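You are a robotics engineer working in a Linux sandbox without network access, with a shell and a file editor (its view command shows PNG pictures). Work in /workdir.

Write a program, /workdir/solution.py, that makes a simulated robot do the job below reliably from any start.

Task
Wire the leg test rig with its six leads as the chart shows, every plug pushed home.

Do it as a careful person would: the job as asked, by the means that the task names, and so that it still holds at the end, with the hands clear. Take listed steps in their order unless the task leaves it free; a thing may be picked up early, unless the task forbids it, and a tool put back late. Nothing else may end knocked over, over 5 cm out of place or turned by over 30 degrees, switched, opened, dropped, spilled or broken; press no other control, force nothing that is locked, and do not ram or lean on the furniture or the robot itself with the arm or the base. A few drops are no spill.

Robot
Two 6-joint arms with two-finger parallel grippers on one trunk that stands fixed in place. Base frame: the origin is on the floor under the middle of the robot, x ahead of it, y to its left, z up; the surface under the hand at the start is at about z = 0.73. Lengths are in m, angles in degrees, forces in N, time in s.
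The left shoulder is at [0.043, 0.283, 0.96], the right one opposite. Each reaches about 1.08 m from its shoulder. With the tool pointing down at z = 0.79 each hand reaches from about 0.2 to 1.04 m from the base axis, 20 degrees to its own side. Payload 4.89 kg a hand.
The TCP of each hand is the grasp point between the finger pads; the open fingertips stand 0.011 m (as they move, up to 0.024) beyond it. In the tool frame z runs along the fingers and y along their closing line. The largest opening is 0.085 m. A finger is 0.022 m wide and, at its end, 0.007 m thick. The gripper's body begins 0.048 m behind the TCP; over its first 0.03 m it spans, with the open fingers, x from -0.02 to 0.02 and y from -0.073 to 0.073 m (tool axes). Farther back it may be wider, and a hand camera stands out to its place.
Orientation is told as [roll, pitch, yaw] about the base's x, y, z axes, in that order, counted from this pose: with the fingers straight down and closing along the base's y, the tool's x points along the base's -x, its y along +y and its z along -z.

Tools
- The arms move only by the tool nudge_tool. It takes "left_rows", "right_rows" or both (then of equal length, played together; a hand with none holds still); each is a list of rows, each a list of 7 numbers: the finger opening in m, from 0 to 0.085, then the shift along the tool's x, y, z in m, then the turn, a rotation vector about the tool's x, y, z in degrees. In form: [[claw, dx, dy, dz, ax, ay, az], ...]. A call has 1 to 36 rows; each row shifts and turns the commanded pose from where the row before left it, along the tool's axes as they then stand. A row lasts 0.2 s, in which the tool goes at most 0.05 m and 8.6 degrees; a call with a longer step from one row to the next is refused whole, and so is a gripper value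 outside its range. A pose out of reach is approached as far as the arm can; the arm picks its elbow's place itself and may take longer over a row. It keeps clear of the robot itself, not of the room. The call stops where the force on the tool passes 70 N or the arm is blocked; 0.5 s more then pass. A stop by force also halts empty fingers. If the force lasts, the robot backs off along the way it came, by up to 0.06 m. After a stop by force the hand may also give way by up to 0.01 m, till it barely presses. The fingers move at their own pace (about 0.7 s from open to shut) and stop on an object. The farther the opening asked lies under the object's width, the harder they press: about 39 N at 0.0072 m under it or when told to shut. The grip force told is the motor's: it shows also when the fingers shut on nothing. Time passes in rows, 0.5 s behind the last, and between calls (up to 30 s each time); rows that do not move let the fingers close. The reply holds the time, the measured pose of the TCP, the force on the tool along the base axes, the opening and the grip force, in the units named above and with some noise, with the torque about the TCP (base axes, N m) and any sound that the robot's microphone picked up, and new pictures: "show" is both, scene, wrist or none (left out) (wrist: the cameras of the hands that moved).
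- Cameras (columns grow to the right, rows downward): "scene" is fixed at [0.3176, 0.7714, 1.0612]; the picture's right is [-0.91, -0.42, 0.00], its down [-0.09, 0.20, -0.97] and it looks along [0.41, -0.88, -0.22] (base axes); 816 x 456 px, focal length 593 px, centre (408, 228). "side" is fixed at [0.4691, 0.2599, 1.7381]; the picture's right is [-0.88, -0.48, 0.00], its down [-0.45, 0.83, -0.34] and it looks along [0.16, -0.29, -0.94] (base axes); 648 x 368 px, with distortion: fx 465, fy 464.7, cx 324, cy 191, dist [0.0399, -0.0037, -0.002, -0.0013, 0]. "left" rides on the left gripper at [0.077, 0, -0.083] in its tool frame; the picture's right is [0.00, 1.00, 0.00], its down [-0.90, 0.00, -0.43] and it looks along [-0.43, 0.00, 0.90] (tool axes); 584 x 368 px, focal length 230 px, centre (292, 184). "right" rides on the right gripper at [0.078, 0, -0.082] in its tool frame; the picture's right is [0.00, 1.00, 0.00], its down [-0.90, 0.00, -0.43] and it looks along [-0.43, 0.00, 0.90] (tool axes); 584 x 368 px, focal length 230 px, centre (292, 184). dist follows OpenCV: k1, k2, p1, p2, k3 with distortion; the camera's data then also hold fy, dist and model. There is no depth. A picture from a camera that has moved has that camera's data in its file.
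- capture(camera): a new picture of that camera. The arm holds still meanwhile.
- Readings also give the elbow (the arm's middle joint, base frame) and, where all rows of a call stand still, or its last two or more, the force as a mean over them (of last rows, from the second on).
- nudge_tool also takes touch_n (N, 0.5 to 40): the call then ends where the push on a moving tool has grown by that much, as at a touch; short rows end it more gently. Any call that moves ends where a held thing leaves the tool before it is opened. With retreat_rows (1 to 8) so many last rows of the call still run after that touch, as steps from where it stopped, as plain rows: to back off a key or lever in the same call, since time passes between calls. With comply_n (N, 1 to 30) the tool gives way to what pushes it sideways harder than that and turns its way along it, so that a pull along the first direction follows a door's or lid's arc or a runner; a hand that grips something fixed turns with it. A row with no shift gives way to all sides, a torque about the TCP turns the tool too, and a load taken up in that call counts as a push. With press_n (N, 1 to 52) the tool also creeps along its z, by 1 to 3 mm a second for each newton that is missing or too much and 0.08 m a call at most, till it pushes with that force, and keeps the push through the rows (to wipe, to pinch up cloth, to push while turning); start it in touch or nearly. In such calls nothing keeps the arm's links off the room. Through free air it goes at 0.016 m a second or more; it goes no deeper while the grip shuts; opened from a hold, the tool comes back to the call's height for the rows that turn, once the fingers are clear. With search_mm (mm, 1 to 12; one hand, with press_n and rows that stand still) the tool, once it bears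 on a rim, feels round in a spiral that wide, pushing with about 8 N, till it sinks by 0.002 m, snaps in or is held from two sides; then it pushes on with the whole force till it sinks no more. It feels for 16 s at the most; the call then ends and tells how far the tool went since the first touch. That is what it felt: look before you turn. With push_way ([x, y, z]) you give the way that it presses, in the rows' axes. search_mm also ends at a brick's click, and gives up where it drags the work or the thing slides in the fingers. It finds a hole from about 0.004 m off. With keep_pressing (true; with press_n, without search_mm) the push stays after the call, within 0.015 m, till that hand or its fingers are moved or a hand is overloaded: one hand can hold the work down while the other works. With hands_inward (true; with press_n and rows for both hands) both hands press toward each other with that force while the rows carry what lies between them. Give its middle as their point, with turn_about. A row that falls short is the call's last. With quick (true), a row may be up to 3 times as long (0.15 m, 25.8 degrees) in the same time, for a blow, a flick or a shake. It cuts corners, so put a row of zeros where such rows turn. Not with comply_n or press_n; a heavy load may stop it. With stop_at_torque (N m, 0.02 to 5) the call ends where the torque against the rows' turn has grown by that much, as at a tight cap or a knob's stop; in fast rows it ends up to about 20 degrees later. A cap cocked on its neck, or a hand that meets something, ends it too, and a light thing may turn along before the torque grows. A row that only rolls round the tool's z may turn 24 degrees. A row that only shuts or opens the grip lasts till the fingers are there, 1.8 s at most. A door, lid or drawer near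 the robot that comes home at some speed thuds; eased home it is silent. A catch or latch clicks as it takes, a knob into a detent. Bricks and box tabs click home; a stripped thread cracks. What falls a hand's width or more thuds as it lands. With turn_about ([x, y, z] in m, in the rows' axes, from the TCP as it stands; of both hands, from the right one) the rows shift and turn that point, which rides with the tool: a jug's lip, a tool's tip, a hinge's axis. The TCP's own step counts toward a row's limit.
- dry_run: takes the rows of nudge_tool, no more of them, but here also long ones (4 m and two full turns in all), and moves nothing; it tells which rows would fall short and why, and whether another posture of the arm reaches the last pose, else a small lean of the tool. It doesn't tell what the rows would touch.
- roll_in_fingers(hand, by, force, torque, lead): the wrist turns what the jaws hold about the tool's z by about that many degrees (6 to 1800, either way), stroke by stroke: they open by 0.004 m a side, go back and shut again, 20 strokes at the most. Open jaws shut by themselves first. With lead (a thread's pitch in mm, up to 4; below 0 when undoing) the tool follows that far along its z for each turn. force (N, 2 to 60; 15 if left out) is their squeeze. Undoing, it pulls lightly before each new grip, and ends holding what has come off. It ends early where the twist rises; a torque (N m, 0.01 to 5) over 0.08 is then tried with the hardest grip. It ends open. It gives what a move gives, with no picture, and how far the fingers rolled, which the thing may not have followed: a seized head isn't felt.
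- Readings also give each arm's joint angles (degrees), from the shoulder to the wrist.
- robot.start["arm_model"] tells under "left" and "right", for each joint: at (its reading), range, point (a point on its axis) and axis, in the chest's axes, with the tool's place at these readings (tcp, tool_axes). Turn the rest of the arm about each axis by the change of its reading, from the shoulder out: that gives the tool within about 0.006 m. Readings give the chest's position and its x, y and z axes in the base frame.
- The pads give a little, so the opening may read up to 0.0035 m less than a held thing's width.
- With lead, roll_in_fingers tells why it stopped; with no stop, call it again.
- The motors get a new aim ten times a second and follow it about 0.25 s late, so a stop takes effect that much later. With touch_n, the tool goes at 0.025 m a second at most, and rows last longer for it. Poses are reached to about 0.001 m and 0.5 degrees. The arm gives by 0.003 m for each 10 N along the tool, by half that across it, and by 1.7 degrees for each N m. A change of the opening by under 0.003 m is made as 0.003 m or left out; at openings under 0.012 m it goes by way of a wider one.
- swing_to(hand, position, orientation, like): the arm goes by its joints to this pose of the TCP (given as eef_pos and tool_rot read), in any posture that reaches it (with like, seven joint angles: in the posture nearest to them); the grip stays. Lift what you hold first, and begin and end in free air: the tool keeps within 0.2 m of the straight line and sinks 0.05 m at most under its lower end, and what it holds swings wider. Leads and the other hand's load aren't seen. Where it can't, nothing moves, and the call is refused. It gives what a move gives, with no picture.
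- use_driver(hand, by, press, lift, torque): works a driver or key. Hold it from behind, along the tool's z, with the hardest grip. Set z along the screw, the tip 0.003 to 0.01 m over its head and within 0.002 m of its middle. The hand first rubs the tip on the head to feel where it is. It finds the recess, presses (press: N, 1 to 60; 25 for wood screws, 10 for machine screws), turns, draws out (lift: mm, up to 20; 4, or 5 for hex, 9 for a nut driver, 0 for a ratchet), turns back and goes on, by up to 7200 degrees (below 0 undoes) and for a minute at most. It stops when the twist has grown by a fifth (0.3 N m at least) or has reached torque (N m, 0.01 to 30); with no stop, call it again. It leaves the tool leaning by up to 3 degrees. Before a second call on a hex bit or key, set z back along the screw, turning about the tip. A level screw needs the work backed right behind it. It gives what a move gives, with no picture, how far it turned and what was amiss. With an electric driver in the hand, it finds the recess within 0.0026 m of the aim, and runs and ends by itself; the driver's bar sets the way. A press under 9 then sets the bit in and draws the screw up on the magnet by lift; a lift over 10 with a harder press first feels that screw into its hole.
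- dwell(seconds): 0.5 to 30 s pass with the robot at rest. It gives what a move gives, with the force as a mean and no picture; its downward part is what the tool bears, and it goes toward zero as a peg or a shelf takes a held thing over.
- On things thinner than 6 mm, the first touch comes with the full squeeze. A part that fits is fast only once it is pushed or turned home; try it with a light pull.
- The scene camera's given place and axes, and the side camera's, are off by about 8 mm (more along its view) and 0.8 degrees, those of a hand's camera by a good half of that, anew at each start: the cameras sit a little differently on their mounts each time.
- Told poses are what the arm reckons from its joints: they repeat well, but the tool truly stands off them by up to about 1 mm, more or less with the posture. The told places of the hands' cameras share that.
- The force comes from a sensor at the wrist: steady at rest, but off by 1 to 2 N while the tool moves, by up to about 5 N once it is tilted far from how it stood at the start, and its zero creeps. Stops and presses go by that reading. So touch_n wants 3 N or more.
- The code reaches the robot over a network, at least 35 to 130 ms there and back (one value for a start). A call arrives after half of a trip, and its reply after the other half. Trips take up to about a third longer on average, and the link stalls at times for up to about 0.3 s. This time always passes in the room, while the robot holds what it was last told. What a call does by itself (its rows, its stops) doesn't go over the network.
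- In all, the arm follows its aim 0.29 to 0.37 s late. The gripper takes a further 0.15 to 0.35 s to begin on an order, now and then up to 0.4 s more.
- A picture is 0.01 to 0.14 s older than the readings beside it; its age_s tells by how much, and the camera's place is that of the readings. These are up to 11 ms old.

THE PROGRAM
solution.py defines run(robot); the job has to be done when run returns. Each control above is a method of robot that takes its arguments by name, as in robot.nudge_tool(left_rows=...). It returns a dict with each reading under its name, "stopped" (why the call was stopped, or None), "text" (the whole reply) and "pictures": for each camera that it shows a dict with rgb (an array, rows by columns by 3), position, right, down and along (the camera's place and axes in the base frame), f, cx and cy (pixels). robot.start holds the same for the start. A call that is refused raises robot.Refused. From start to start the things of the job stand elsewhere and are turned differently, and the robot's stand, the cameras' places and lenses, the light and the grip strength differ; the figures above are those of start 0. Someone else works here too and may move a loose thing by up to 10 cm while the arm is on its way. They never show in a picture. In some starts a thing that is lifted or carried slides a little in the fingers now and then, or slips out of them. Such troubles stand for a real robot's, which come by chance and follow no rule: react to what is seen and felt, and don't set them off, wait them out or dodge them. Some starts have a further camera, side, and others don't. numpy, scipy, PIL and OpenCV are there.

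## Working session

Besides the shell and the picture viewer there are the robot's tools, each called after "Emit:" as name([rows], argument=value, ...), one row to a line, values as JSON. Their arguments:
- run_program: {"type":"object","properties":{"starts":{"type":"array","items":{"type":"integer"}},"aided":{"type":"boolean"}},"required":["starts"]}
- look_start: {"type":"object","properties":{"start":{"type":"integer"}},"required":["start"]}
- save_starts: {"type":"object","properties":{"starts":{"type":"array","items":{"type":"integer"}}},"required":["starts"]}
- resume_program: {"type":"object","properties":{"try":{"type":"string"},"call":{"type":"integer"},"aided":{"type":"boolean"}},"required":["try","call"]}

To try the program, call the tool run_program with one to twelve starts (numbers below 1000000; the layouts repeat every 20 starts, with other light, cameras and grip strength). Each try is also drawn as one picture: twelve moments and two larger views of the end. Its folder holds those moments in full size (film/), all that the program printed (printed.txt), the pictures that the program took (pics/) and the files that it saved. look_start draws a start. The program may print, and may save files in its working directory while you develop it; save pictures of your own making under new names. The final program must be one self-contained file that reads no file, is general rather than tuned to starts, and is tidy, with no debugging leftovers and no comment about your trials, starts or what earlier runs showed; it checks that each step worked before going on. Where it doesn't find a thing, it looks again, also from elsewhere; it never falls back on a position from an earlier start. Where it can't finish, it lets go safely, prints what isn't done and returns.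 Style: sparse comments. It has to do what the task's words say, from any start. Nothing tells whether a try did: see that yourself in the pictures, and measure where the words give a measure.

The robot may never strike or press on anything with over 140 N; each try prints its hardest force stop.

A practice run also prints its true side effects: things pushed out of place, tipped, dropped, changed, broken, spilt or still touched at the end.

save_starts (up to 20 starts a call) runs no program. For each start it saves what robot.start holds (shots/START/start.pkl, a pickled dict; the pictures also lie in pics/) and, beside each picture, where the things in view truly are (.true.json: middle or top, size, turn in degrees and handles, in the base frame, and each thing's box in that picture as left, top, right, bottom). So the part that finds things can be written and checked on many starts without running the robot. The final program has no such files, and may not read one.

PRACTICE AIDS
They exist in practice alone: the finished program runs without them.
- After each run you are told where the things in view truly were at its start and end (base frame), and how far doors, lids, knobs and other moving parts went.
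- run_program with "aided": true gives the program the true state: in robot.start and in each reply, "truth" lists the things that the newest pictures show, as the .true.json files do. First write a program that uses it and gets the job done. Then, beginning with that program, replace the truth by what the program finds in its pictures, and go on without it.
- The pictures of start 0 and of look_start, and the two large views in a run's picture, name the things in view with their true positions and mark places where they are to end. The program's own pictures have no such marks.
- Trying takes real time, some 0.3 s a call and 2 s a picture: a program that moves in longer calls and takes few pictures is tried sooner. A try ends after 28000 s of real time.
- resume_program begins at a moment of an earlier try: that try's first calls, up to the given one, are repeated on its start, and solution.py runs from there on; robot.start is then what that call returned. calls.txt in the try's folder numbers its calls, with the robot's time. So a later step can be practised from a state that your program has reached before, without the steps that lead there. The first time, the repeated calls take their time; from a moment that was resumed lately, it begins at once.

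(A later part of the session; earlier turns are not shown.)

```bash
cd /workdir && cat src/50_plug.py src/55_scene.py
```

```text
# A plug's frame lies in the middle of its body, with x toward the pin.
BODY, THICK, TAIL = 0.028, 0.013, 0.0235
WIDE = (0.013, 0.013, 0.013, 0.016)
PIN = (0.0095, 0.014, 0.014, 0.013)


@cache
def plug_parts(colour):
    half, bevel = np.array([BODY, WIDE[colour], THICK]) / 2, 0.0013
    corners = lattice((-1, 1), (-1, 1), (-1, 1))
    body = np.concatenate([corners * (half - bevel * (1 - axis)) for axis in np.eye(3)])
    relief = np.array([(x, radius * np.cos(t), radius * np.sin(t)) for t in np.arange(8) * np.pi / 4
                       for x, radius in ((-BODY / 2, 0.0043), (-TAIL, 0.0027))])
    return body, relief


def outline(colour, pose, view):
    """Points of a plug along its outline in a view, and the outline's normals there."""
    parts = plug_parts(colour)
    stub = lattice((-TAIL + 0.001, -TAIL - 0.006), (-0.0025, 0.0025), (-0.0025, 0.0025))
    hulls = []
    for part in (*parts, stub):
        uv = view.project(apply(pose, part))
        order = cv2.convexHull(uv.astype(np.float32), returnPoints=False)[:, 0]
        along = np.roll(uv[order], -1, 0) - uv[order]
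        length = norm(along, axis=1)
        hulls.append((part[order], uv[order], along[:, ::-1] * (1, -1) / (length[:, None] + 1e-9), length))
    points, normals = [], []
    for k, (corners, _, normal, length) in enumerate(hulls[:2]):
        edge = np.repeat(np.arange(len(corners)), np.int32(length / 1.7))
        share = (np.arange(len(edge)) - np.searchsorted(edge, edge) + 0.5) / np.int32(length / 1.7)[edge]
        p = corners[edge] + share[:, None] * (np.roll(corners, -1, 0) - corners)[edge]
        uv, keep = view.project(apply(pose, p)), np.ones(len(p), bool)
        for _, others, outward, _ in hulls[:k] + hulls[k + 1:]:
            keep &= ((uv[:, None] - others) * outward).sum(2).max(1, initial=-9) > 1.5
        points.append(p[keep])
        normals.append(normal[edge][keep])
    return np.concatenate(points), np.concatenate(normals)


def edge_offsets(view, colour, uv, normals, reach):
    """How far outside each place the colour ends (nan: it does not), and which places can be judged."""
    steps = np.arange(-reach - 2, reach + 2.1, 0.5)
    shown, known = (sample(image[colour], uv[:, None] + steps[:, None] * normals[:, None])
                    for image in view.leads)
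    high = ndimage.maximum_filter1d(shown, 6, axis=1, origin=2)
    low = ndimage.minimum_filter1d(shown, 6, axis=1, origin=-3)
    level = (high + low) / 2
    falls = (shown[:, :-1] >= level[:, :-1]) & (shown[:, 1:] < level[:, 1:])
    falls &= (high - low)[:, :-1] > np.maximum(0.3, 0.55 * high[:, :-1])
    falls &= ndimage.minimum_filter1d(known, 6, axis=1)[:, :-1] > 0.5
    over = shown - level
    places = steps[:-1] + 0.5 * over[:, :-1] / (over[:, :-1] - over[:, 1:] + 1e-6)
    places = np.where(falls & (abs(places) <= reach), places, np.inf)
    offsets = places[np.arange(len(uv)), abs(places).argmin(1)]
    found = np.isfinite(offsets)
    fine = np.where(found, offsets, 0)[:, None] + np.arange(-2.5, 1.6, 0.5)
    chroma = sample(view.chroma[colour], uv[:, None] + fine[..., None] * normals[:, None])
    share = np.clip((chroma - chroma[:, -1:]) / np.maximum(chroma[:, :1] - chroma[:, -1:], 1), 0, 1)
    offsets = fine[:, 0] + 0.5 * share.sum(1) - 0.25
    return np.where(found, offsets, np.nan), known[:, abs(steps) <= 1.5].min(1) > 0.5


def fit_plug(colour, start, views, spread=(0.005, 0.005, 0.004, 0.15, 0.2, 0.3), front=BODY):
    """Fits a plug's pose to its outline behind x = front; gives it with the share of the outline that is matched."""
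    x, spread = np.zeros(6), np.array(spread)
    views = [v for v in views if apply(v.to_camera, start[:3, 3])[2] > 0.03
             and norm(v.camera[:3, 3] - start[:3, 3]) < 0.4]
    for reach in (4, 4, 3, 2, 2):
        pose = start @ twist(x)
        slopes, misses, matched, judged = [np.diag(1 / spread)], [-x / spread], 0, 10
        for view in views:
            points, normals = outline(colour, pose, view)
            points, normals = points[points[:, 0] < front], normals[points[:, 0] < front]
            if not len(points):
                continue
            uv = view.project(apply(pose, points))
            offsets, valid = edge_offsets(view, colour, uv, normals, reach)
            found = np.isfinite(offsets)
            slope = np.stack([((view.project(apply(start @ twist(x + step), points)) - uv) * normals).sum(1)
                              for step in np.eye(6) * 1e-5], 1)[found] / 1e-5
            offsets = offsets[found]
            if len(offsets) > 12:
                offsets = offsets - np.clip(np.mean(offsets), -0.6, 0.6) * (reach < 4)
            weight = 0.8 / np.sqrt(1 + (offsets / (0.25 * reach)) ** 2)
            slopes.append(slope * weight[:, None])
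            misses.append(offsets * weight)
            matched += (abs(offsets) < 0.9).sum()
            judged += (valid | found).sum()
        x = x + np.linalg.lstsq(np.concatenate(slopes), np.concatenate(misses), rcond=None)[0]
    return start @ twist(x), matched / judged
GRID_ORIGIN = np.array([-0.44, -0.9, 0.002])
GRID_STEP = np.array([0.002, 0.002, 0.003])
GRID_SHAPE = (220, 570, 21)
CABLE = (0.315, 0.312, 0.312, 0.235)
CABLE_STEP = 0.005


def carve(views):
    """For each colour, how surely each cell of the room before the rig holds a lead."""
    hits, misses = np.zeros((2, GRID_SHAPE[2], *GRID_SHAPE[:2], 4), np.float32)
    cells = GRID_ORIGIN[:2] + lattice(*map(range, GRID_SHAPE[:2])).reshape(*GRID_SHAPE[:2], 2) * GRID_STEP[:2]
    for view in views:
        shown, known = (np.moveaxis(image, 0, -1) for image in view.leads)
        hit = np.clip(shown / 0.3 - 0.6, 0, 1)
        images = [np.ascontiguousarray(known * part) for part in (hit, 1 - hit)]
        far = np.hypot(norm(cells - view.camera[:2, 3], axis=2), view.camera[2, 3])
        weight = np.clip((0.5 - far) / 0.12, 0, 1).astype(np.float32)[..., None]
        lens = np.array([[view.f, 0, view.centre[0]], [0, view.f, view.centre[1]], [0, 0, 1]]) @ view.to_camera[:3]
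        for k in range(GRID_SHAPE[2]):
            plane = np.array([[0, GRID_STEP[0], GRID_ORIGIN[0]], [GRID_STEP[1], 0, GRID_ORIGIN[1]],
                              [0, 0, GRID_ORIGIN[2] + k * GRID_STEP[2]], [0, 0, 1]])
            for total, image in zip((hits, misses), images):
                total[k] += weight * cv2.warpPerspective(image, lens @ plane, GRID_SHAPE[1::-1],
                                                         flags=cv2.INTER_LINEAR | cv2.WARP_INVERSE_MAP)
    room = np.exp(-2.5 * misses ** 2 / (0.6 + 0.25 * hits)) * np.clip(hits - 0.8, 0.22, 1)
    return np.ascontiguousarray(room.transpose(3, 1, 2, 0))


def read_grid(grid, points):
    cells = (np.asarray(points) - GRID_ORIGIN) / GRID_STEP
    return ndimage.map_coordinates(grid, np.moveaxis(cells, -1, 0), order=1, mode='nearest')


def heading(pose):
    return np.degrees(np.arctan2(pose[1, 0], pose[0, 0]))


def with_radius(points, radius):
    return np.c_[points, np.full(len(points), radius)]


def seat(colour, k):
    return Plug(colour, frame(SOCKETS[k] - (BODY / 2, 0, 0)), socket=k)


class Plug:
    def __init__(self, colour, pose, match=1.0, socket=None):
        self.colour, self.pose, self.match, self.socket = colour, pose, match, socket
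        self.mate, self.cable = None, np.zeros((0, 3))

    @property
    def place(self):
        return self.pose[:3, 3]

    @property
    def tail(self):
        return apply(self.pose, (-TAIL, 0, 0))

    def holds(self, points, margin=0.0):
        local = abs(apply(inverse(self.pose), points))
        return (local < np.array([BODY, WIDE[self.colour], THICK]) / 2 + margin).all(-1)

    def solid(self):
        """Points that stand for the plug as an obstacle, each with its radius."""
        body = lattice(np.linspace(-1, 1, 7), (-1, 0, 1), (-1, 1)) * (BODY, WIDE[self.colour], THICK) / 2
        ends = lattice((-TAIL, -0.018, BODY / 2 + 0.004, BODY / 2 + PIN[self.colour]), (-0.003, 0.003), [0.003])
        return with_radius(apply(self.pose, np.r_[body, ends]), 0.001 if self.socket is None else 0.003)


def find_plugs(colour, room, views, known, count):
    """The loose plugs of a colour: blobs of a plug's shape whose outline fits in the views."""
    if count <= 0:
        return []
    half = WIDE[colour] / 2
    inside = lattice(np.linspace(-0.011, 0.011, 5), (0.0025 - half, 0, half - 0.0025), [0])
    tail = lattice((-0.017, -0.021, -0.025), [0], [0])
    outside = np.concatenate([lattice((-0.008, 0, 0.008), (-half - 0.003, half + 0.003), [0]),
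                              lattice([0.0175], (-0.004, 0, 0.004), [0]),
                              lattice((-0.019, -0.024), (-0.0075, 0.0075), [0])])
    core = ndimage.uniform_filter(room, (5, 5, 3), mode='nearest')[:, :, 1:]
    places = GRID_ORIGIN + (np.argwhere(core > 0.55) + (0, 0, 1)) * GRID_STEP
    yaws = np.arange(-180, 180, 12)
    turns = [frame(yaw=yaw) for yaw in yaws]
    scores = np.array([sum(weight * read_grid(room, places[:, None] + apply(turn, points)).mean(1)
                           for weight, points in ((1, inside), (0.4, tail), (-0.9, outside))) for turn in turns])
    yaws, scores = yaws[scores.argmax(0)], scores.max(0) - 4 * abs(places[:, 2] - THICK / 2)
    for plug in known:
        scores[plug.holds(places, 0.004)] = 0
    found = []
    for _ in range(2 * count + 3):
        if scores.max(initial=0) < 0.45:
            break
        i = scores.argmax()
        plug = Plug(colour, *fit_plug(colour, frame(places[i], yaws[i]), views))
        if plug.match < 0.7:
            other = Plug(colour, *fit_plug(colour, frame(places[i], yaws[i] + 180), views))
            plug = max(plug, other, key=lambda p: p.match)
        scores[norm(places - places[i], axis=1) < 0.006] = 0
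        if plug.match > 0.4:
            found.append(plug)
        if plug.match > 0.6:
            scores[plug.holds(places, 0.005)] = 0
    plugs = []
    for plug in sorted(found, key=lambda p: -p.match):
        if not any(other.holds(plug.place, 0.004) for other in plugs + known):
            plugs.append(plug)
    return plugs[:count]


def rank_in_cell(places):
    """For each place, how many earlier ones lie in the same unit cell."""
    cells = np.floor(places).astype(np.int64) @ 1000 ** np.arange(places.shape[1])
    order = np.argsort(cells, kind='stable')
    ranks = np.empty(len(cells), int)
    ranks[order] = np.arange(len(cells)) - np.searchsorted(cells[order], cells[order])
    return ranks


def trace_cable(plug, room, others):
    """Follows a plug's cable by beam search; gives, for each other plug, the best way to it and its score."""
    step, length = CABLE_STEP, CABLE[plug.colour]
    turns = np.radians(lattice((-42, -27, -15, -7, 0, 7, 15, 27, 42), (-20, -9, 0, 9, 20)))
    bending = (turns ** 2 * (2.2, 3)).sum(1)
    back = -plug.pose[:3, 0]
    places, scores = plug.tail[None], np.zeros(1)
    angles = np.array([[np.arctan2(back[1], back[0]), np.arcsin(back[2])]])
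    history, best = [(places, None)], {other: (-np.inf, 0, 0) for other in others}
    for n in range(1, int(1.15 * length / step)):
        angles = (angles[:, None] + turns).reshape(-1, 2)
        parents = np.repeat(np.arange(len(places)), len(turns))
        ways = np.stack([np.cos(angles[:, 0]), np.sin(angles[:, 0]), np.tan(np.clip(angles[:, 1], -1.3, 1.3))], 1)
        ways *= np.cos(np.clip(angles[:, 1:], -1.3, 1.3))
        places = places[parents] + step * ways
        angles[places[:, 2] < 0.002, 1] *= 0.3
        places[:, 2] = np.maximum(places[:, 2], 0.002)
        scores = (scores[:, None] - bending * (0.25 if n == 1 else 1)).ravel()
        scores += read_grid(room, places) - 1 - 0.7 * places[:, 2]
        keep = np.argsort(-scores)[:(scores > scores.max() - 10).sum()]
        keep = keep[rank_in_cell(np.c_[places[keep] / (0.003, 0.003, 0.005), angles[keep] / (0.25, 0.4)]) == 0]
        keep = keep[rank_in_cell(places[keep, :2] / 0.008) < 25][:500]
        places, angles, scores, ways = places[keep], angles[keep], scores[keep], ways[keep]
        history.append((places, parents[keep]))
        for other in others:
            ends = (scores - norm(places - other.tail, axis=1) / 0.003 - 5 * (1 - ways @ other.pose[:3, 0])
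                    - ((n * step - length) / 0.02) ** 2)
            best[other] = max(best[other], (ends.max(), n, ends.argmax()))
    found = {}
    for other, (score, n, i) in best.items():
        way = []
        for places, parents in history[n::-1]:
            way.append(places[i])
            i = i if parents is None else parents[i]
        found[other] = score, np.array(way[::-1])
    return found


def pairings(plugs):
    if len(plugs) < 2:
        yield []
        return
    if len(plugs) % 2:
        yield from pairings(plugs[1:])
    for k in range(1, len(plugs)):
        for rest in pairings(plugs[1:k] + plugs[k + 1:]):
            yield [(plugs[0], plugs[k])] + rest


def join_plugs(plugs, room, earlier):
    """Pairs the plugs of one colour by their cables; tells whether that is beyond doubt."""
    if len(plugs) < 2:
        return False
    room = ndimage.gaussian_filter(room, (0.7, 0.7, 0.45), mode='nearest')
    room = np.minimum(2.2 * room, 0.9) + 0.1 * room
    cells = np.argwhere(room > 0.7)
    for plug in plugs:
        room[tuple(cells[plug.holds(GRID_ORIGIN + cells * GRID_STEP, 0.002)].T)] = 0.7
    traces = {plug: trace_cable(plug, room, [p for p in plugs if p is not plug]) for plug in plugs}
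    links = {}
    for a, b in itertools.combinations(plugs, 2):
        score, cable = max(traces[a][b], (traces[b][a][0], traces[b][a][1][::-1]), key=lambda link: link[0])
        unmoved = any(p.mate and norm(p.place - a.place) + norm(p.mate.place - b.place) < 0.012 for p in earlier)
        links[a, b] = score + 3 * unmoved, cable
    ranked = sorted(((sum(links[pair][0] for pair in pairs), pairs) for pairs in pairings(plugs)),
                    key=lambda choice: -choice[0])
    for a, b in ranked[0][1]:
        a.trace = b.trace = links[a, b][0]
        if links[a, b][0] > -30 or len(plugs) == 2:
            a.mate, b.mate = b, a
            a.cable, b.cable = links[a, b][1], links[a, b][1][::-1]
    return all(p.mate for p in plugs) and (len(ranked) == 1 or ranked[0][0] > ranked[1][0] + 4)


def find_seated(colour, room, views):
    """The plugs of a colour that sit in sockets, home or not."""
    plugs = []
    for k in np.flatnonzero(np.equal(SOCKET_COLOUR, colour)):
        probes = SOCKETS[k] + lattice((-0.027, -0.031, -0.035), [0], (-0.001, 0.001))
        if read_grid(room, probes).mean() > 0.15:
            fits = [fit_plug(colour, shifted(seat(colour, k).pose, (-out, 0, 0)), views,
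                             (0.005, 0.0007, 0.0007, 0.01, 0.02, 0.02), front=0.011) for out in (0, 0.005)]
            pose, match = max(fits, key=lambda fit: fit[1])
            if match > 0.45:
                plugs.append(Plug(colour, pose, match, int(k)))
    return plugs


def find_covers(plugs, views):
    """The pairs of plugs whose first one's cable lies over the second one's."""
    covers = set()
    for a, b in itertools.combinations([p for i, p in enumerate(plugs) if p.mate in plugs[i:]], 2):
        apart = norm(a.cable[:, None, :2] - b.cable[:, :2], axis=2)
        for i, j in np.argwhere((apart < 0.004) & (apart == ndimage.minimum_filter(apart, 7))):
            higher = (a.cable[i, 2] - b.cable[j, 2]) / 0.004
            if a.colour != b.colour and abs(higher) < 2:
                place = (a.cable[i] + b.cable[j])[None, None] / 2
                higher = 0.2 * higher + 3 * np.mean([sample(v.colours[a.colour] - v.colours[b.colour], v.project(place))
                                                     for v in views])
            if abs(higher) > 0.3:
                top, low = (a, b) if higher > 0 else (b, a)
                covers |= set(itertools.product((top, top.mate), (low, low.mate)))
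    return covers


# Places of the tool, from the middle of a hand's half of the rig: x, y, z, pitch.
SURVEY_POSES = ((-0.03, 0.21, 0.185, 12), (-0.2, 0.12, 0.2, 0), (-0.09, 0, 0.19, 6),
                (-0.2, -0.12, 0.2, 0), (-0.03, -0.21, 0.185, 12))
FARTHER_POSES = ((-0.33, -0.2, 0.2, 0), (-0.36, 0.0, 0.2, 5), (-0.33, 0.2, 0.2, 0))


def read_scene(views, earlier):
    plugs, sure = [], True
    for colour, room in enumerate(carve(views)):
        count = SOCKET_COLOUR.count(colour)
        found = find_seated(colour, room, views)
        found += find_plugs(colour, room, views, found, count - len(found))
        sure &= join_plugs(found, room, earlier) and len(found) == count
        plugs += found
    return plugs, sure


def survey(arms, earlier):
    """Finds all plugs and cables, and which cables lie on which; in doubt, it looks again from elsewhere."""
    scenes = []
    for attempt in range(3):
        for arm in arms:
            arm.claw = 0.085
        views = []
        for x, y, z, pitch in SURVEY_POSES + FARTHER_POSES * (attempt > 0):
            place = np.array([x - 0.012 * attempt, y + (0, 0.04, -0.04)[attempt], z])
            views += look({arm: [tool(place + (0, MIDDLE[arm.side], 0), pitch=pitch)] for arm in arms})
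        plugs, sure = read_scene(views, earlier)
        scenes.append((plugs, find_covers(plugs, views), sure))
        if sure:
            return scenes[-1]
    return max(scenes[::-1], key=lambda scene: sum(p.mate is not None for p in scene[0]))
```

```bash
cd /workdir && cat src/60_plan.py src/logger.py build.py; cat sc.py pv.py
```

```text
RIG_SOLID = with_radius(np.concatenate(
    [lattice([x], np.linspace(*box, int(np.ptp(box) / 0.005) + 1), [z]) for box in BOXES
     for x, z in ((0, 0.03), (0, 0.05), (0, 0.062), (0, BOX_TOP), (0.01, BOX_TOP), (0.02, 0.08), (0.04, 0.08))]
    + [lattice([-0.003], np.arange(RIG_RIGHT - 0.02, RIG_LEFT + 0.025, 0.005), [BOARD_TOP])]), 0.002)

# Ways to grip a plug: the tool's pitch, its shift along the plug, the fingers' play,
# their height over the plug's underside, and how much less each is liked.
GRIPS = np.array([(p, a, o, h, cp + ca + co + ch)
                  for p, cp in ((-10, 0), (-20, 0.15), (0, 0.4), (-30, 0.5))
                  for a, ca in ((-0.002, 0), (-0.007, 0.3))
                  for o, co in ((0.016, 0), (0.009, 0.2))
                  for h, ch in ((0.0015, 0), (0.005, 0.4)) if p > -30 or h < 0.005])
BLOCKED = 2.5
CABLE_OPENING, TOW_HEIGHT = 0.018, 0.006
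BOW_POINTS = 60


def grip_poses(pose):
    """The tool's pose for each of the grips."""
    tilt = -np.degrees(np.arcsin(pose[2, 0]))
    hands = []
    for pitch, along, _, height, _ in GRIPS:
        hand = tool(apply(pose, (along, 0, 0)), heading(pose), np.clip(pitch + tilt, -40, 15))
        corner = 0.011 * abs(hand[2, 0])
        depth = (min(THICK / 2, hand[2, 3]) - height - corner) / -hand[2, 2]
        hands.append(shifted(hand, hand[:3, 2] * (depth - finger_reach(THICK))))
    return np.array(hands)


def cable_grip(place, yaw, pitch):
    """The tool's pose with the fingertips on the table at a place."""
    hand = tool((*place[:2], 0.0003 - 0.011 * np.sin(np.radians(pitch))), yaw, pitch)
    return shifted(hand, -hand[:3, 2] * finger_reach(THICK))


def clearance(hands, gaps, solid):
    """For each pose of the tool, how far the gripper stays from a solid on its way in."""
    solid = solid[norm(solid[:, :2] - hands[0, :2, 3], axis=1) < 0.16 + np.ptp(hands[:, :2, 3], axis=0).max()]
    x, y, z = np.einsum('nji,nmj->inm', hands[:, :3, :3], solid[:, :3] - hands[:, None, :3, 3])
    up = finger_reach(THICK) - z
    wide = np.interp(up, (0, 0.02, 0.036, 0.042, 0.05, 0.09), (0.0075, 0.0135, 0.0135, 0.029, 0.034, 0.051))
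    thick = np.interp(up, (0.036, 0.04, 0.08, 0.095), (0.011, 0.0195, 0.0195, 0.0375))
    body = np.max([abs(x) - thick, abs(y) - wide - np.reshape(gaps, (-1, 1)) / 2, -3 * up], 0)
    camera = np.max([abs(x - 0.08) - 0.02, abs(y) - 0.025, z + 0.075], 0)
    return (np.minimum(body, camera) - solid[:, 3]).min(1, initial=1)


def hindrance(clear, most=2.5):
    return np.clip((0.004 - clear) / 0.004, 0, most) ** 2


def lead_solid(plug, but=None):
    ends = [p.solid() for p in (plug, plug.mate) if p is not None and p is not but]
    return np.concatenate([with_radius(plug.cable, 0.002)] + ends)


def bow(a, b):
    """The likely course of the cable between two plugs, and how much it is too short for that."""
    t = np.linspace(0, 1, BOW_POINTS)[:, None]
    for handle in np.arange(0.2, 0.045, -0.005):
        points = ((1 - t) ** 2 * (a.tail * (1 + 2 * t) - 3 * t * handle * a.pose[:3, 0])
                  + t ** 2 * (b.tail * (3 - 2 * t) - 3 * (1 - t) * handle * b.pose[:3, 0]))
        excess = norm(np.diff(points, axis=0), axis=1).sum() - CABLE[a.colour]
        if excess < 0:
            break
    points[:, 2:] = np.maximum(points[:, 2:] - 0.012 * np.sin(np.pi * t) ** 2, 0.002)
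    return points, max(excess, 0)


def strung(a, b):
    """The solid that a lead would make with its plugs placed so."""
    course = bow(a, b)[0]
    spread = 0.002 + 0.005 * np.sin(np.linspace(0, np.pi, len(course)))
    return np.concatenate([np.c_[course, spread], a.solid(), b.solid()])


@cache
def wired(pair):
    return strung(*(seat(SOCKET_COLOUR[k], k) for k in pair))


def under_arch(place, pair):
    shape = np.r_[wired(pair)[:BOW_POINTS, :2], SOCKETS[list(pair[::-1]), :2]].astype(np.float32)
    return cv2.pointPolygonTest(shape, tuple(place[:2].tolist()), False) > 0


def left_first(plug):
    """A lead's two plugs, so that the first goes to the left socket without a twist in the cable."""
    a, b = plug, plug.mate
    steps = np.r_[[-a.pose[:3, 0]], np.diff(a.cable[::2], axis=0), [b.pose[:3, 0]]]
    turning = np.degrees(np.diff(np.unwrap(np.arctan2(steps[:, 1], steps[:, 0]))).sum())
    return (a, b) if turning + heading(a.pose) - heading(b.pose) > 0 else (b, a)


class Planner:
    """Finds the order of the leads in which the fingers are least hindered."""

    def __init__(self, plugs, covers, failures):
        self.plugs, self.covers, self.failures = plugs, covers, failures
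        self.leads = [left_first(p) for i, p in enumerate(plugs) if p.mate in plugs[i:]]
        self.strays = [p for p in plugs if p.mate is None]
        self.hands = {p: grip_poses(p.pose) for p in plugs}
        self.hindered, self.left_behind, self.rest = map(cache, (self.hindered, self.left_behind, self.rest))

    def failed_at(self, place):
        return sum(1.3 for other in self.failures if norm(other - place) < 0.008)

    def against(self, plug, solid, most=2.5):
        return hindrance(clearance(self.hands[plug], WIDE[plug.colour] + GRIPS[:, 2], solid), most)

    def hindered(self, plug, by):
        """How each grip on a plug is hindered by the rig, a stray plug, a lying lead or a pair of sockets once wired."""
        if by is None:
            return (GRIPS[:, 4] + self.against(plug, RIG_SOLID, 9) + (heading(plug.pose) / 90) ** 2
                    + self.failed_at(plug.place))
        if isinstance(by, Plug):
            return 0 if by is plug else self.against(plug, by.solid())
        return self.against(plug, lead_solid(by[0], plug) if by in self.leads else wired(by))

    def costs(self, plug, things):
        return sum(self.hindered(plug, by) for by in (None, *self.strays, *things))

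    def pairs_for(self, lead):
        seated = {p.socket for p in lead} - {None}
        taken = {p.socket for p in self.plugs if p not in lead}
        return [pair for pair in CHART if SOCKET_COLOUR[pair[0]] == lead[0].colour
                and seated <= set(pair) and not taken & set(pair)]

    def step(self, lead, pair, done):
        """The cost of wiring a lead next, and the plug and socket to begin with."""
        others = [dict(done).get(other, other) for other in self.leads if other != lead]
        if lead[0].socket == pair[1] or lead[1].socket == pair[0]:
            pair = pair[::-1]
        ends = [(plug, k) for plug, k in zip(lead, pair) if plug.socket is None]
        arches = [p for _, p in done] + [tuple(p.socket for p in other) for other in self.leads
                                         if all(p.socket is not None for p in other)]
        cost = sum(norm(plug.place - SOCKETS[k]) * 3 for plug, k in ends)
        cost += sum(1.5 for other in others if other in self.leads and (other[0], lead[0]) in self.covers)
        cost += sum(0.7 if arch[0] < k < arch[1] else 2 for plug, k in ends for arch in arches if under_arch(plug.place, arch))
        ways = []
        for plug, k in ends:
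            way = self.costs(plug, others + [lead]).min()
            if len(ends) == 2:
                way += min((self.costs(plug.mate, others) + self.left_behind(plug, k)).min(), 2 * BLOCKED)
            ways.append((cost + way, plug, k))
        return min(ways, key=lambda way: way[0])

    def left_behind(self, plug, k):
        """How the grips on a plug's mate are hindered once the plug is in a socket."""
        first, mate = seat(plug.colour, k), plug.mate
        solid = strung(first, mate)[:-len(mate.solid())]
        solid = solid[norm(solid[:, :3] - mate.tail, axis=1) > 0.012]
        return self.against(mate, solid) + bow(first, mate)[1] / 0.03

    def rest(self, done):
        """The cheapest way to wire the leads that are not done: its cost and its steps."""
        best = None
        for lead in self.leads:
            if lead in dict(done) or all(p.socket is not None for p in lead):
                continue
            for pair in self.pairs_for(lead):
                if pair not in dict(done).values():
                    cost, plug, k = self.step(lead, pair, done)
                    later, steps = self.rest(done | {(lead, pair)})
                    cost += later + 0.3 * len(done) * any(p.socket is not None for p in lead)
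                    if best is None or cost < best[0]:
                        best = cost, [(plug, k, pair, round(cost - later, 1))] + steps
        return best or (0, [])

    def grip(self, plug, without=None, more=()):
        """The best grip on a plug as things lie, and its cost."""
        costs = self.costs(plug, [lead for lead in self.leads if lead != without] + list(more))
        return costs.argmin(), costs.min()

    def around(self, plug):
        """The solid of all things but a plug and its cable."""
        solids = [lead_solid(lead[0]) for lead in self.leads if plug not in lead]
        solids += [p.solid() for p in self.strays + [plug.mate] if p not in (plug, None)]
        return np.concatenate(solids + [RIG_SOLID])

    def place_rating(self, plug):
        """A measure of how badly a plug would lie: near other leads or arches to come, or with a taut cable."""
        arches = [pair for pair in CHART if plug.colour == YELLOW or SOCKET_COLOUR[pair[0]] != plug.colour]
        solid = np.concatenate([self.around(plug)] + [wired(pair) for pair in arches])
        tree = cKDTree(solid[:, :2])

        def rate(pose):
            moved = Plug(plug.colour, pose)
            cost = hindrance(clearance(grip_poses(pose)[:1], WIDE[plug.colour] + GRIPS[0, 2], solid)[0] - 0.008, 4)
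            cost += hindrance(tree.query(moved.solid()[:, :2])[0].min() - 0.004) / 2
            cost += sum(2 for pair in arches if under_arch(moved.place, pair)) + self.failed_at(moved.place)
            if plug.mate is not None:
                cost += bow(moved, plug.mate)[1] / (0.04 if plug.mate.socket is None else 0.002)
            return cost
        return rate

    def free_place(self, plug):
        rate, best = self.place_rating(plug), (np.inf, None)
        places = lattice(np.arange(-0.27, -0.04, 0.01), plug.place[1] + np.arange(-0.14, 0.141, 0.01), [THICK / 2])
        for place in places[np.argsort(norm(places - plug.place, axis=1))]:
            cost = norm(place - plug.place) * 8
            if cost > best[0]:
                break
            best = min(best, (cost + rate(frame(place)), frame(place)), key=lambda choice: choice[0])
        return best[1]

    def tow(self, plug):
        """The best way to draw a plug into the open by its cable: its cost and the tool's first and last pose."""
        solid, rate, best = self.around(plug), self.place_rating(plug), (np.inf, None, None)
        for i in range(3, min(len(plug.cable) - 12, 28), 2):
            place, (dx, dy, _) = plug.cable[i], plug.cable[i - 2] - plug.cable[i + 2]
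            yaw, towed = np.degrees(np.arctan2(dy, dx)), i * CABLE_STEP + TAIL
            hands = np.array([cable_grip(place, (yaw + 110) % 180 - 110 if abs(yaw) > 110 else yaw, pitch)
                              for pitch in (-5, -25)])
            hindered = hindrance(clearance(hands, CABLE_OPENING, np.r_[solid, plug.solid()]), 4) + (0, 0.3)
            start = hands[hindered.argmin()]
            effort = hindered.min() + self.failed_at(start[:3, 3]) + 8 * towed + 150 * max(place[2] - 0.015, 0)
            for way, far in itertools.product(yaw * np.array([1, 0.5, 0]), (0.03, 0.05, 0.075, 0.1)):
                back = -frame(yaw=way)[:3, 0]
                path = np.array([shifted(start, back * far * share + (0, 0, TOW_HEIGHT))
                                 for share in np.linspace(0.2, 1, 5)])
                cost = effort + 8 * far + abs(yaw - way) / 90 + hindrance(clearance(path, 0.004, solid)).max() / 3
                cost += 9 * (clearance(path, 0.004, RIG_SOLID).min() < 0.003 or path[-1, 0, 3] < -0.34)
                if cost < best[0]:
                    cost += rate(frame((*(place + back * (far - towed))[:2], THICK / 2), way)) / 2
                    best = min(best, (cost, start, path[-1]), key=lambda choice: choice[0])
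        return best

    def overhang(self, plug):
        """How far a plug has to slide back before it can be lifted without hooking a cable."""
        cables = [lead[0].cable for lead in self.leads] + [np.zeros((0, 3))]
        x, y, _ = apply(inverse(plug.pose), np.concatenate(cables)).T
        reach = BODY / 2 + PIN[plug.colour] + 0.009
        return reach - x[(x > 0.003) & (abs(y) < 0.011)].min(initial=reach)

    def threaded(self, plug, k):
        """Whether a plug lies inside an arch, with its cable under it, and has to go to a socket outside."""
        arches = [sorted(p.socket for p in lead) for lead in self.leads
                  if all(p.socket is not None for p in lead) and (lead[0], plug) in self.covers]
        return any(under_arch(plug.place, tuple(arch)) and not arch[0] < k < arch[1] for arch in arches)

    def next_move(self):
        """The plug to take next and its socket; no socket where it only has to be moved out of the way."""
        steps = self.rest(frozenset())[1]
        if not steps:
            return next((p for p in self.strays if p.socket is None), None), None
        plug, k, pair, _ = steps[0]
        lead = next(lead for lead in self.leads if plug in lead)
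        for later, *_ in steps[1:]:
            for other in (later, later.mate):
                if (other.socket is None and self.grip(other)[1] < BLOCKED
                        and self.grip(other, lead, [pair])[1] > BLOCKED):
                    return other, None
        return plug, k
import pickle, time, traceback, builtins


class Logged:
    def __init__(self, robot):
        self.robot, self.start, self.Refused, self.n = robot, robot.start, robot.Refused, 0
        self.keep('start', {}, robot.start)

    def keep(self, name, args, r):
        d = {k: v for k, v in r.items() if k not in ('pictures', 'arm_model')}
        d.update(call=name, args=args, n=self.n, pictures={})
        STATE.update(n=self.n, clock=r.get('clock'))
        if r.get('heard') and r['heard'] not in ('snap', ['snap']):
            print('  HEARD', r['heard'])
        for c, p in r.get('pictures', {}).items():
            q = dict(p)
            q['png'] = cv2.imencode('.png', q.pop('rgb')[..., ::-1])[1]
            d['pictures'][c] = q
        with open('log.pkl', 'ab') as f:
            pickle.dump(d, f)

    def __getattr__(self, name):
        def call(**args):
            r = getattr(self.robot, name)(**args)
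            self.n += 1
            self.keep(name, args, r)
            return r
        return call


STATE = {}


def print(*a):
    with open('out.txt', 'a') as f:
        f.write('%4d %4d ' % (STATE['n'], STATE['clock']) + ' '.join(map(str, a)) + '\n')


_run, _read_scene = run, read_scene


def read_scene(views, earlier):
    plugs, sure = _read_scene(views, earlier)
    with open('scenes.pkl', 'ab') as f:
        pickle.dump(dict(n=STATE['n'], count=len(views) // 2, sure=sure, cal={v.arm.side: (v.arm.rig, v.arm.mount) for v in views},
                         plugs=[dict(vars(p), mate=plugs.index(p.mate) if p.mate else None) for p in plugs]), f)
    if not sure:
        print('UNSURE', [sum(p.colour == c for p in plugs) for c in range(4)], [round(getattr(p, 'trace', 0)) for p in plugs])
    return plugs, sure


def run(robot):
    np.set_printoptions(suppress=True, legacy='1.25')
    try:
        _run(Logged(robot))
    except Exception:
        print(traceback.format_exc())
        raise
import sys,glob
parts=[open(f).read().strip('\n') for f in sorted(glob.glob('src/[0-9]*.py'))]
extra=[open(f'src/{a}.py').read().strip('\n') for a in sys.argv[1:]]
open('solution.py','w').write('\n\n\n'.join(parts+extra)+'\n')
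open('sol.py','w').write('\n\n\n'.join(parts)+'\n')
from ds import *
import sys
PAL=[(60,60,240),(240,130,40),(60,200,40),(20,210,240)]
def scenes(run):
    if not run.startswith('runs/'): run=glob.glob('runs/'+run)[0]
    out=[]
    with open(run+'/scenes.pkl','rb') as f:
        while True:
            try: d=pickle.load(f)
            except EOFError: break
            ps=[]
            for q in d['plugs']:
                p=Plug(q['colour'],q['pose']); p.__dict__.update(q); ps.append(p)
            for p in ps: p.mate=None if p.mate is None else ps[p.mate]
            d['plugs']=ps; out.append(d)
    return out
def draw(plugs,label='',S=0.7,y0=0.12,y1=-0.76,x1=-0.31):
    im=np.zeros((int(-x1*1000*S)+6,int((y0-y1)*1000*S),3),np.uint8)
    def px(p): p=np.asarray(p); return np.int32(np.stack([(y0-p[...,1])*1000*S,-p[...,0]*1000*S+5],-1)*8)
    for k in range(12): cv2.circle(im,tuple(px(SOCKETS[k]).tolist()),20,PAL[SOCKET_COLOUR[k]],-1,shift=3)
    segs=[]
    for p in plugs:
        col=PAL[p.colour]; w=WIDE[p.colour]/2
        poly=px(apply(p.pose,[(-TAIL,0,0),(-.014,-.004,0),(-.014,-w,0),(.014,-w,0),(.014,-.002,0),(.014+PIN[p.colour],0,0),(.014,.002,0),(.014,w,0),(-.014,w,0),(-.014,.004,0)]))
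        segs.append((p.place[2],'p',poly,col,p.socket is not None))
        for a,b in zip(p.cable[:-1],p.cable[1:]): segs.append((a[2],'c',px([a,b]),col,a[2]>0.015))
    for z,kind,poly,col,hi in sorted(segs,key=lambda s:s[0]):
        if kind=='p':
            cv2.fillPoly(im,[poly],col if hi else tuple(c*0.6 for c in col),cv2.LINE_AA,3)
        else: cv2.polylines(im,[poly],False,col if hi else tuple(c*0.6 for c in col),2 if hi else 1,cv2.LINE_AA,3)
    cv2.putText(im,label,(3,im.shape[0]-6),0,0.5,(255,255,255),1); im[-1]=90; im[:,-1]=90
    return im
def views_at(L,d,calls=None):
    arms={s:Arm(FakeRobot(L[0]),s) for s in ('left','right')}
    for s,a in arms.items(): a.rig,a.mount=d['cal'][s]
    vs=[]
    for i in calls if calls is not None else range(d['n']-d['count']+1,d['n']+1):
        for s,a in arms.items():
            if s in L[i]['pictures']: a.read(L[i]); vs.append(View(a,L[i]['pictures'][s]))
    return vs
if __name__=='__main__':
    S=scenes(sys.argv[1]); kw={}
    for a in sys.argv[2:]:
        if a=='L': kw=dict(y1=-0.42)
        elif a=='R': kw=dict(y0=-0.25)
        else: lo,hi=map(int,a.split('-')); S=[d for d in S if lo<=d['n']<=hi]
    mont([draw(d['plugs'],str(d['n'])+('' if d['sure'] else '?'),**kw) for d in S],'v/a.png',4 if kw else 3)
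from dev import *
import sys
L=load(sys.argv[1]); ims=[]
for a in sys.argv[2:]:
    n=int(a[:-1]); s={'l':'left','r':'right'}[a[-1]]
    while s not in L[n]['pictures']: n+=1
    im=L[n]['pictures'][s]['rgb'][::-1,::-1,::-1].copy(); cv2.putText(im,str(n),(5,20),0,0.6,(255,255,255),2); ims.append(im)
mont(ims,'v/a.png',min(3,len(ims)) if len(ims)!=4 else 2)
```

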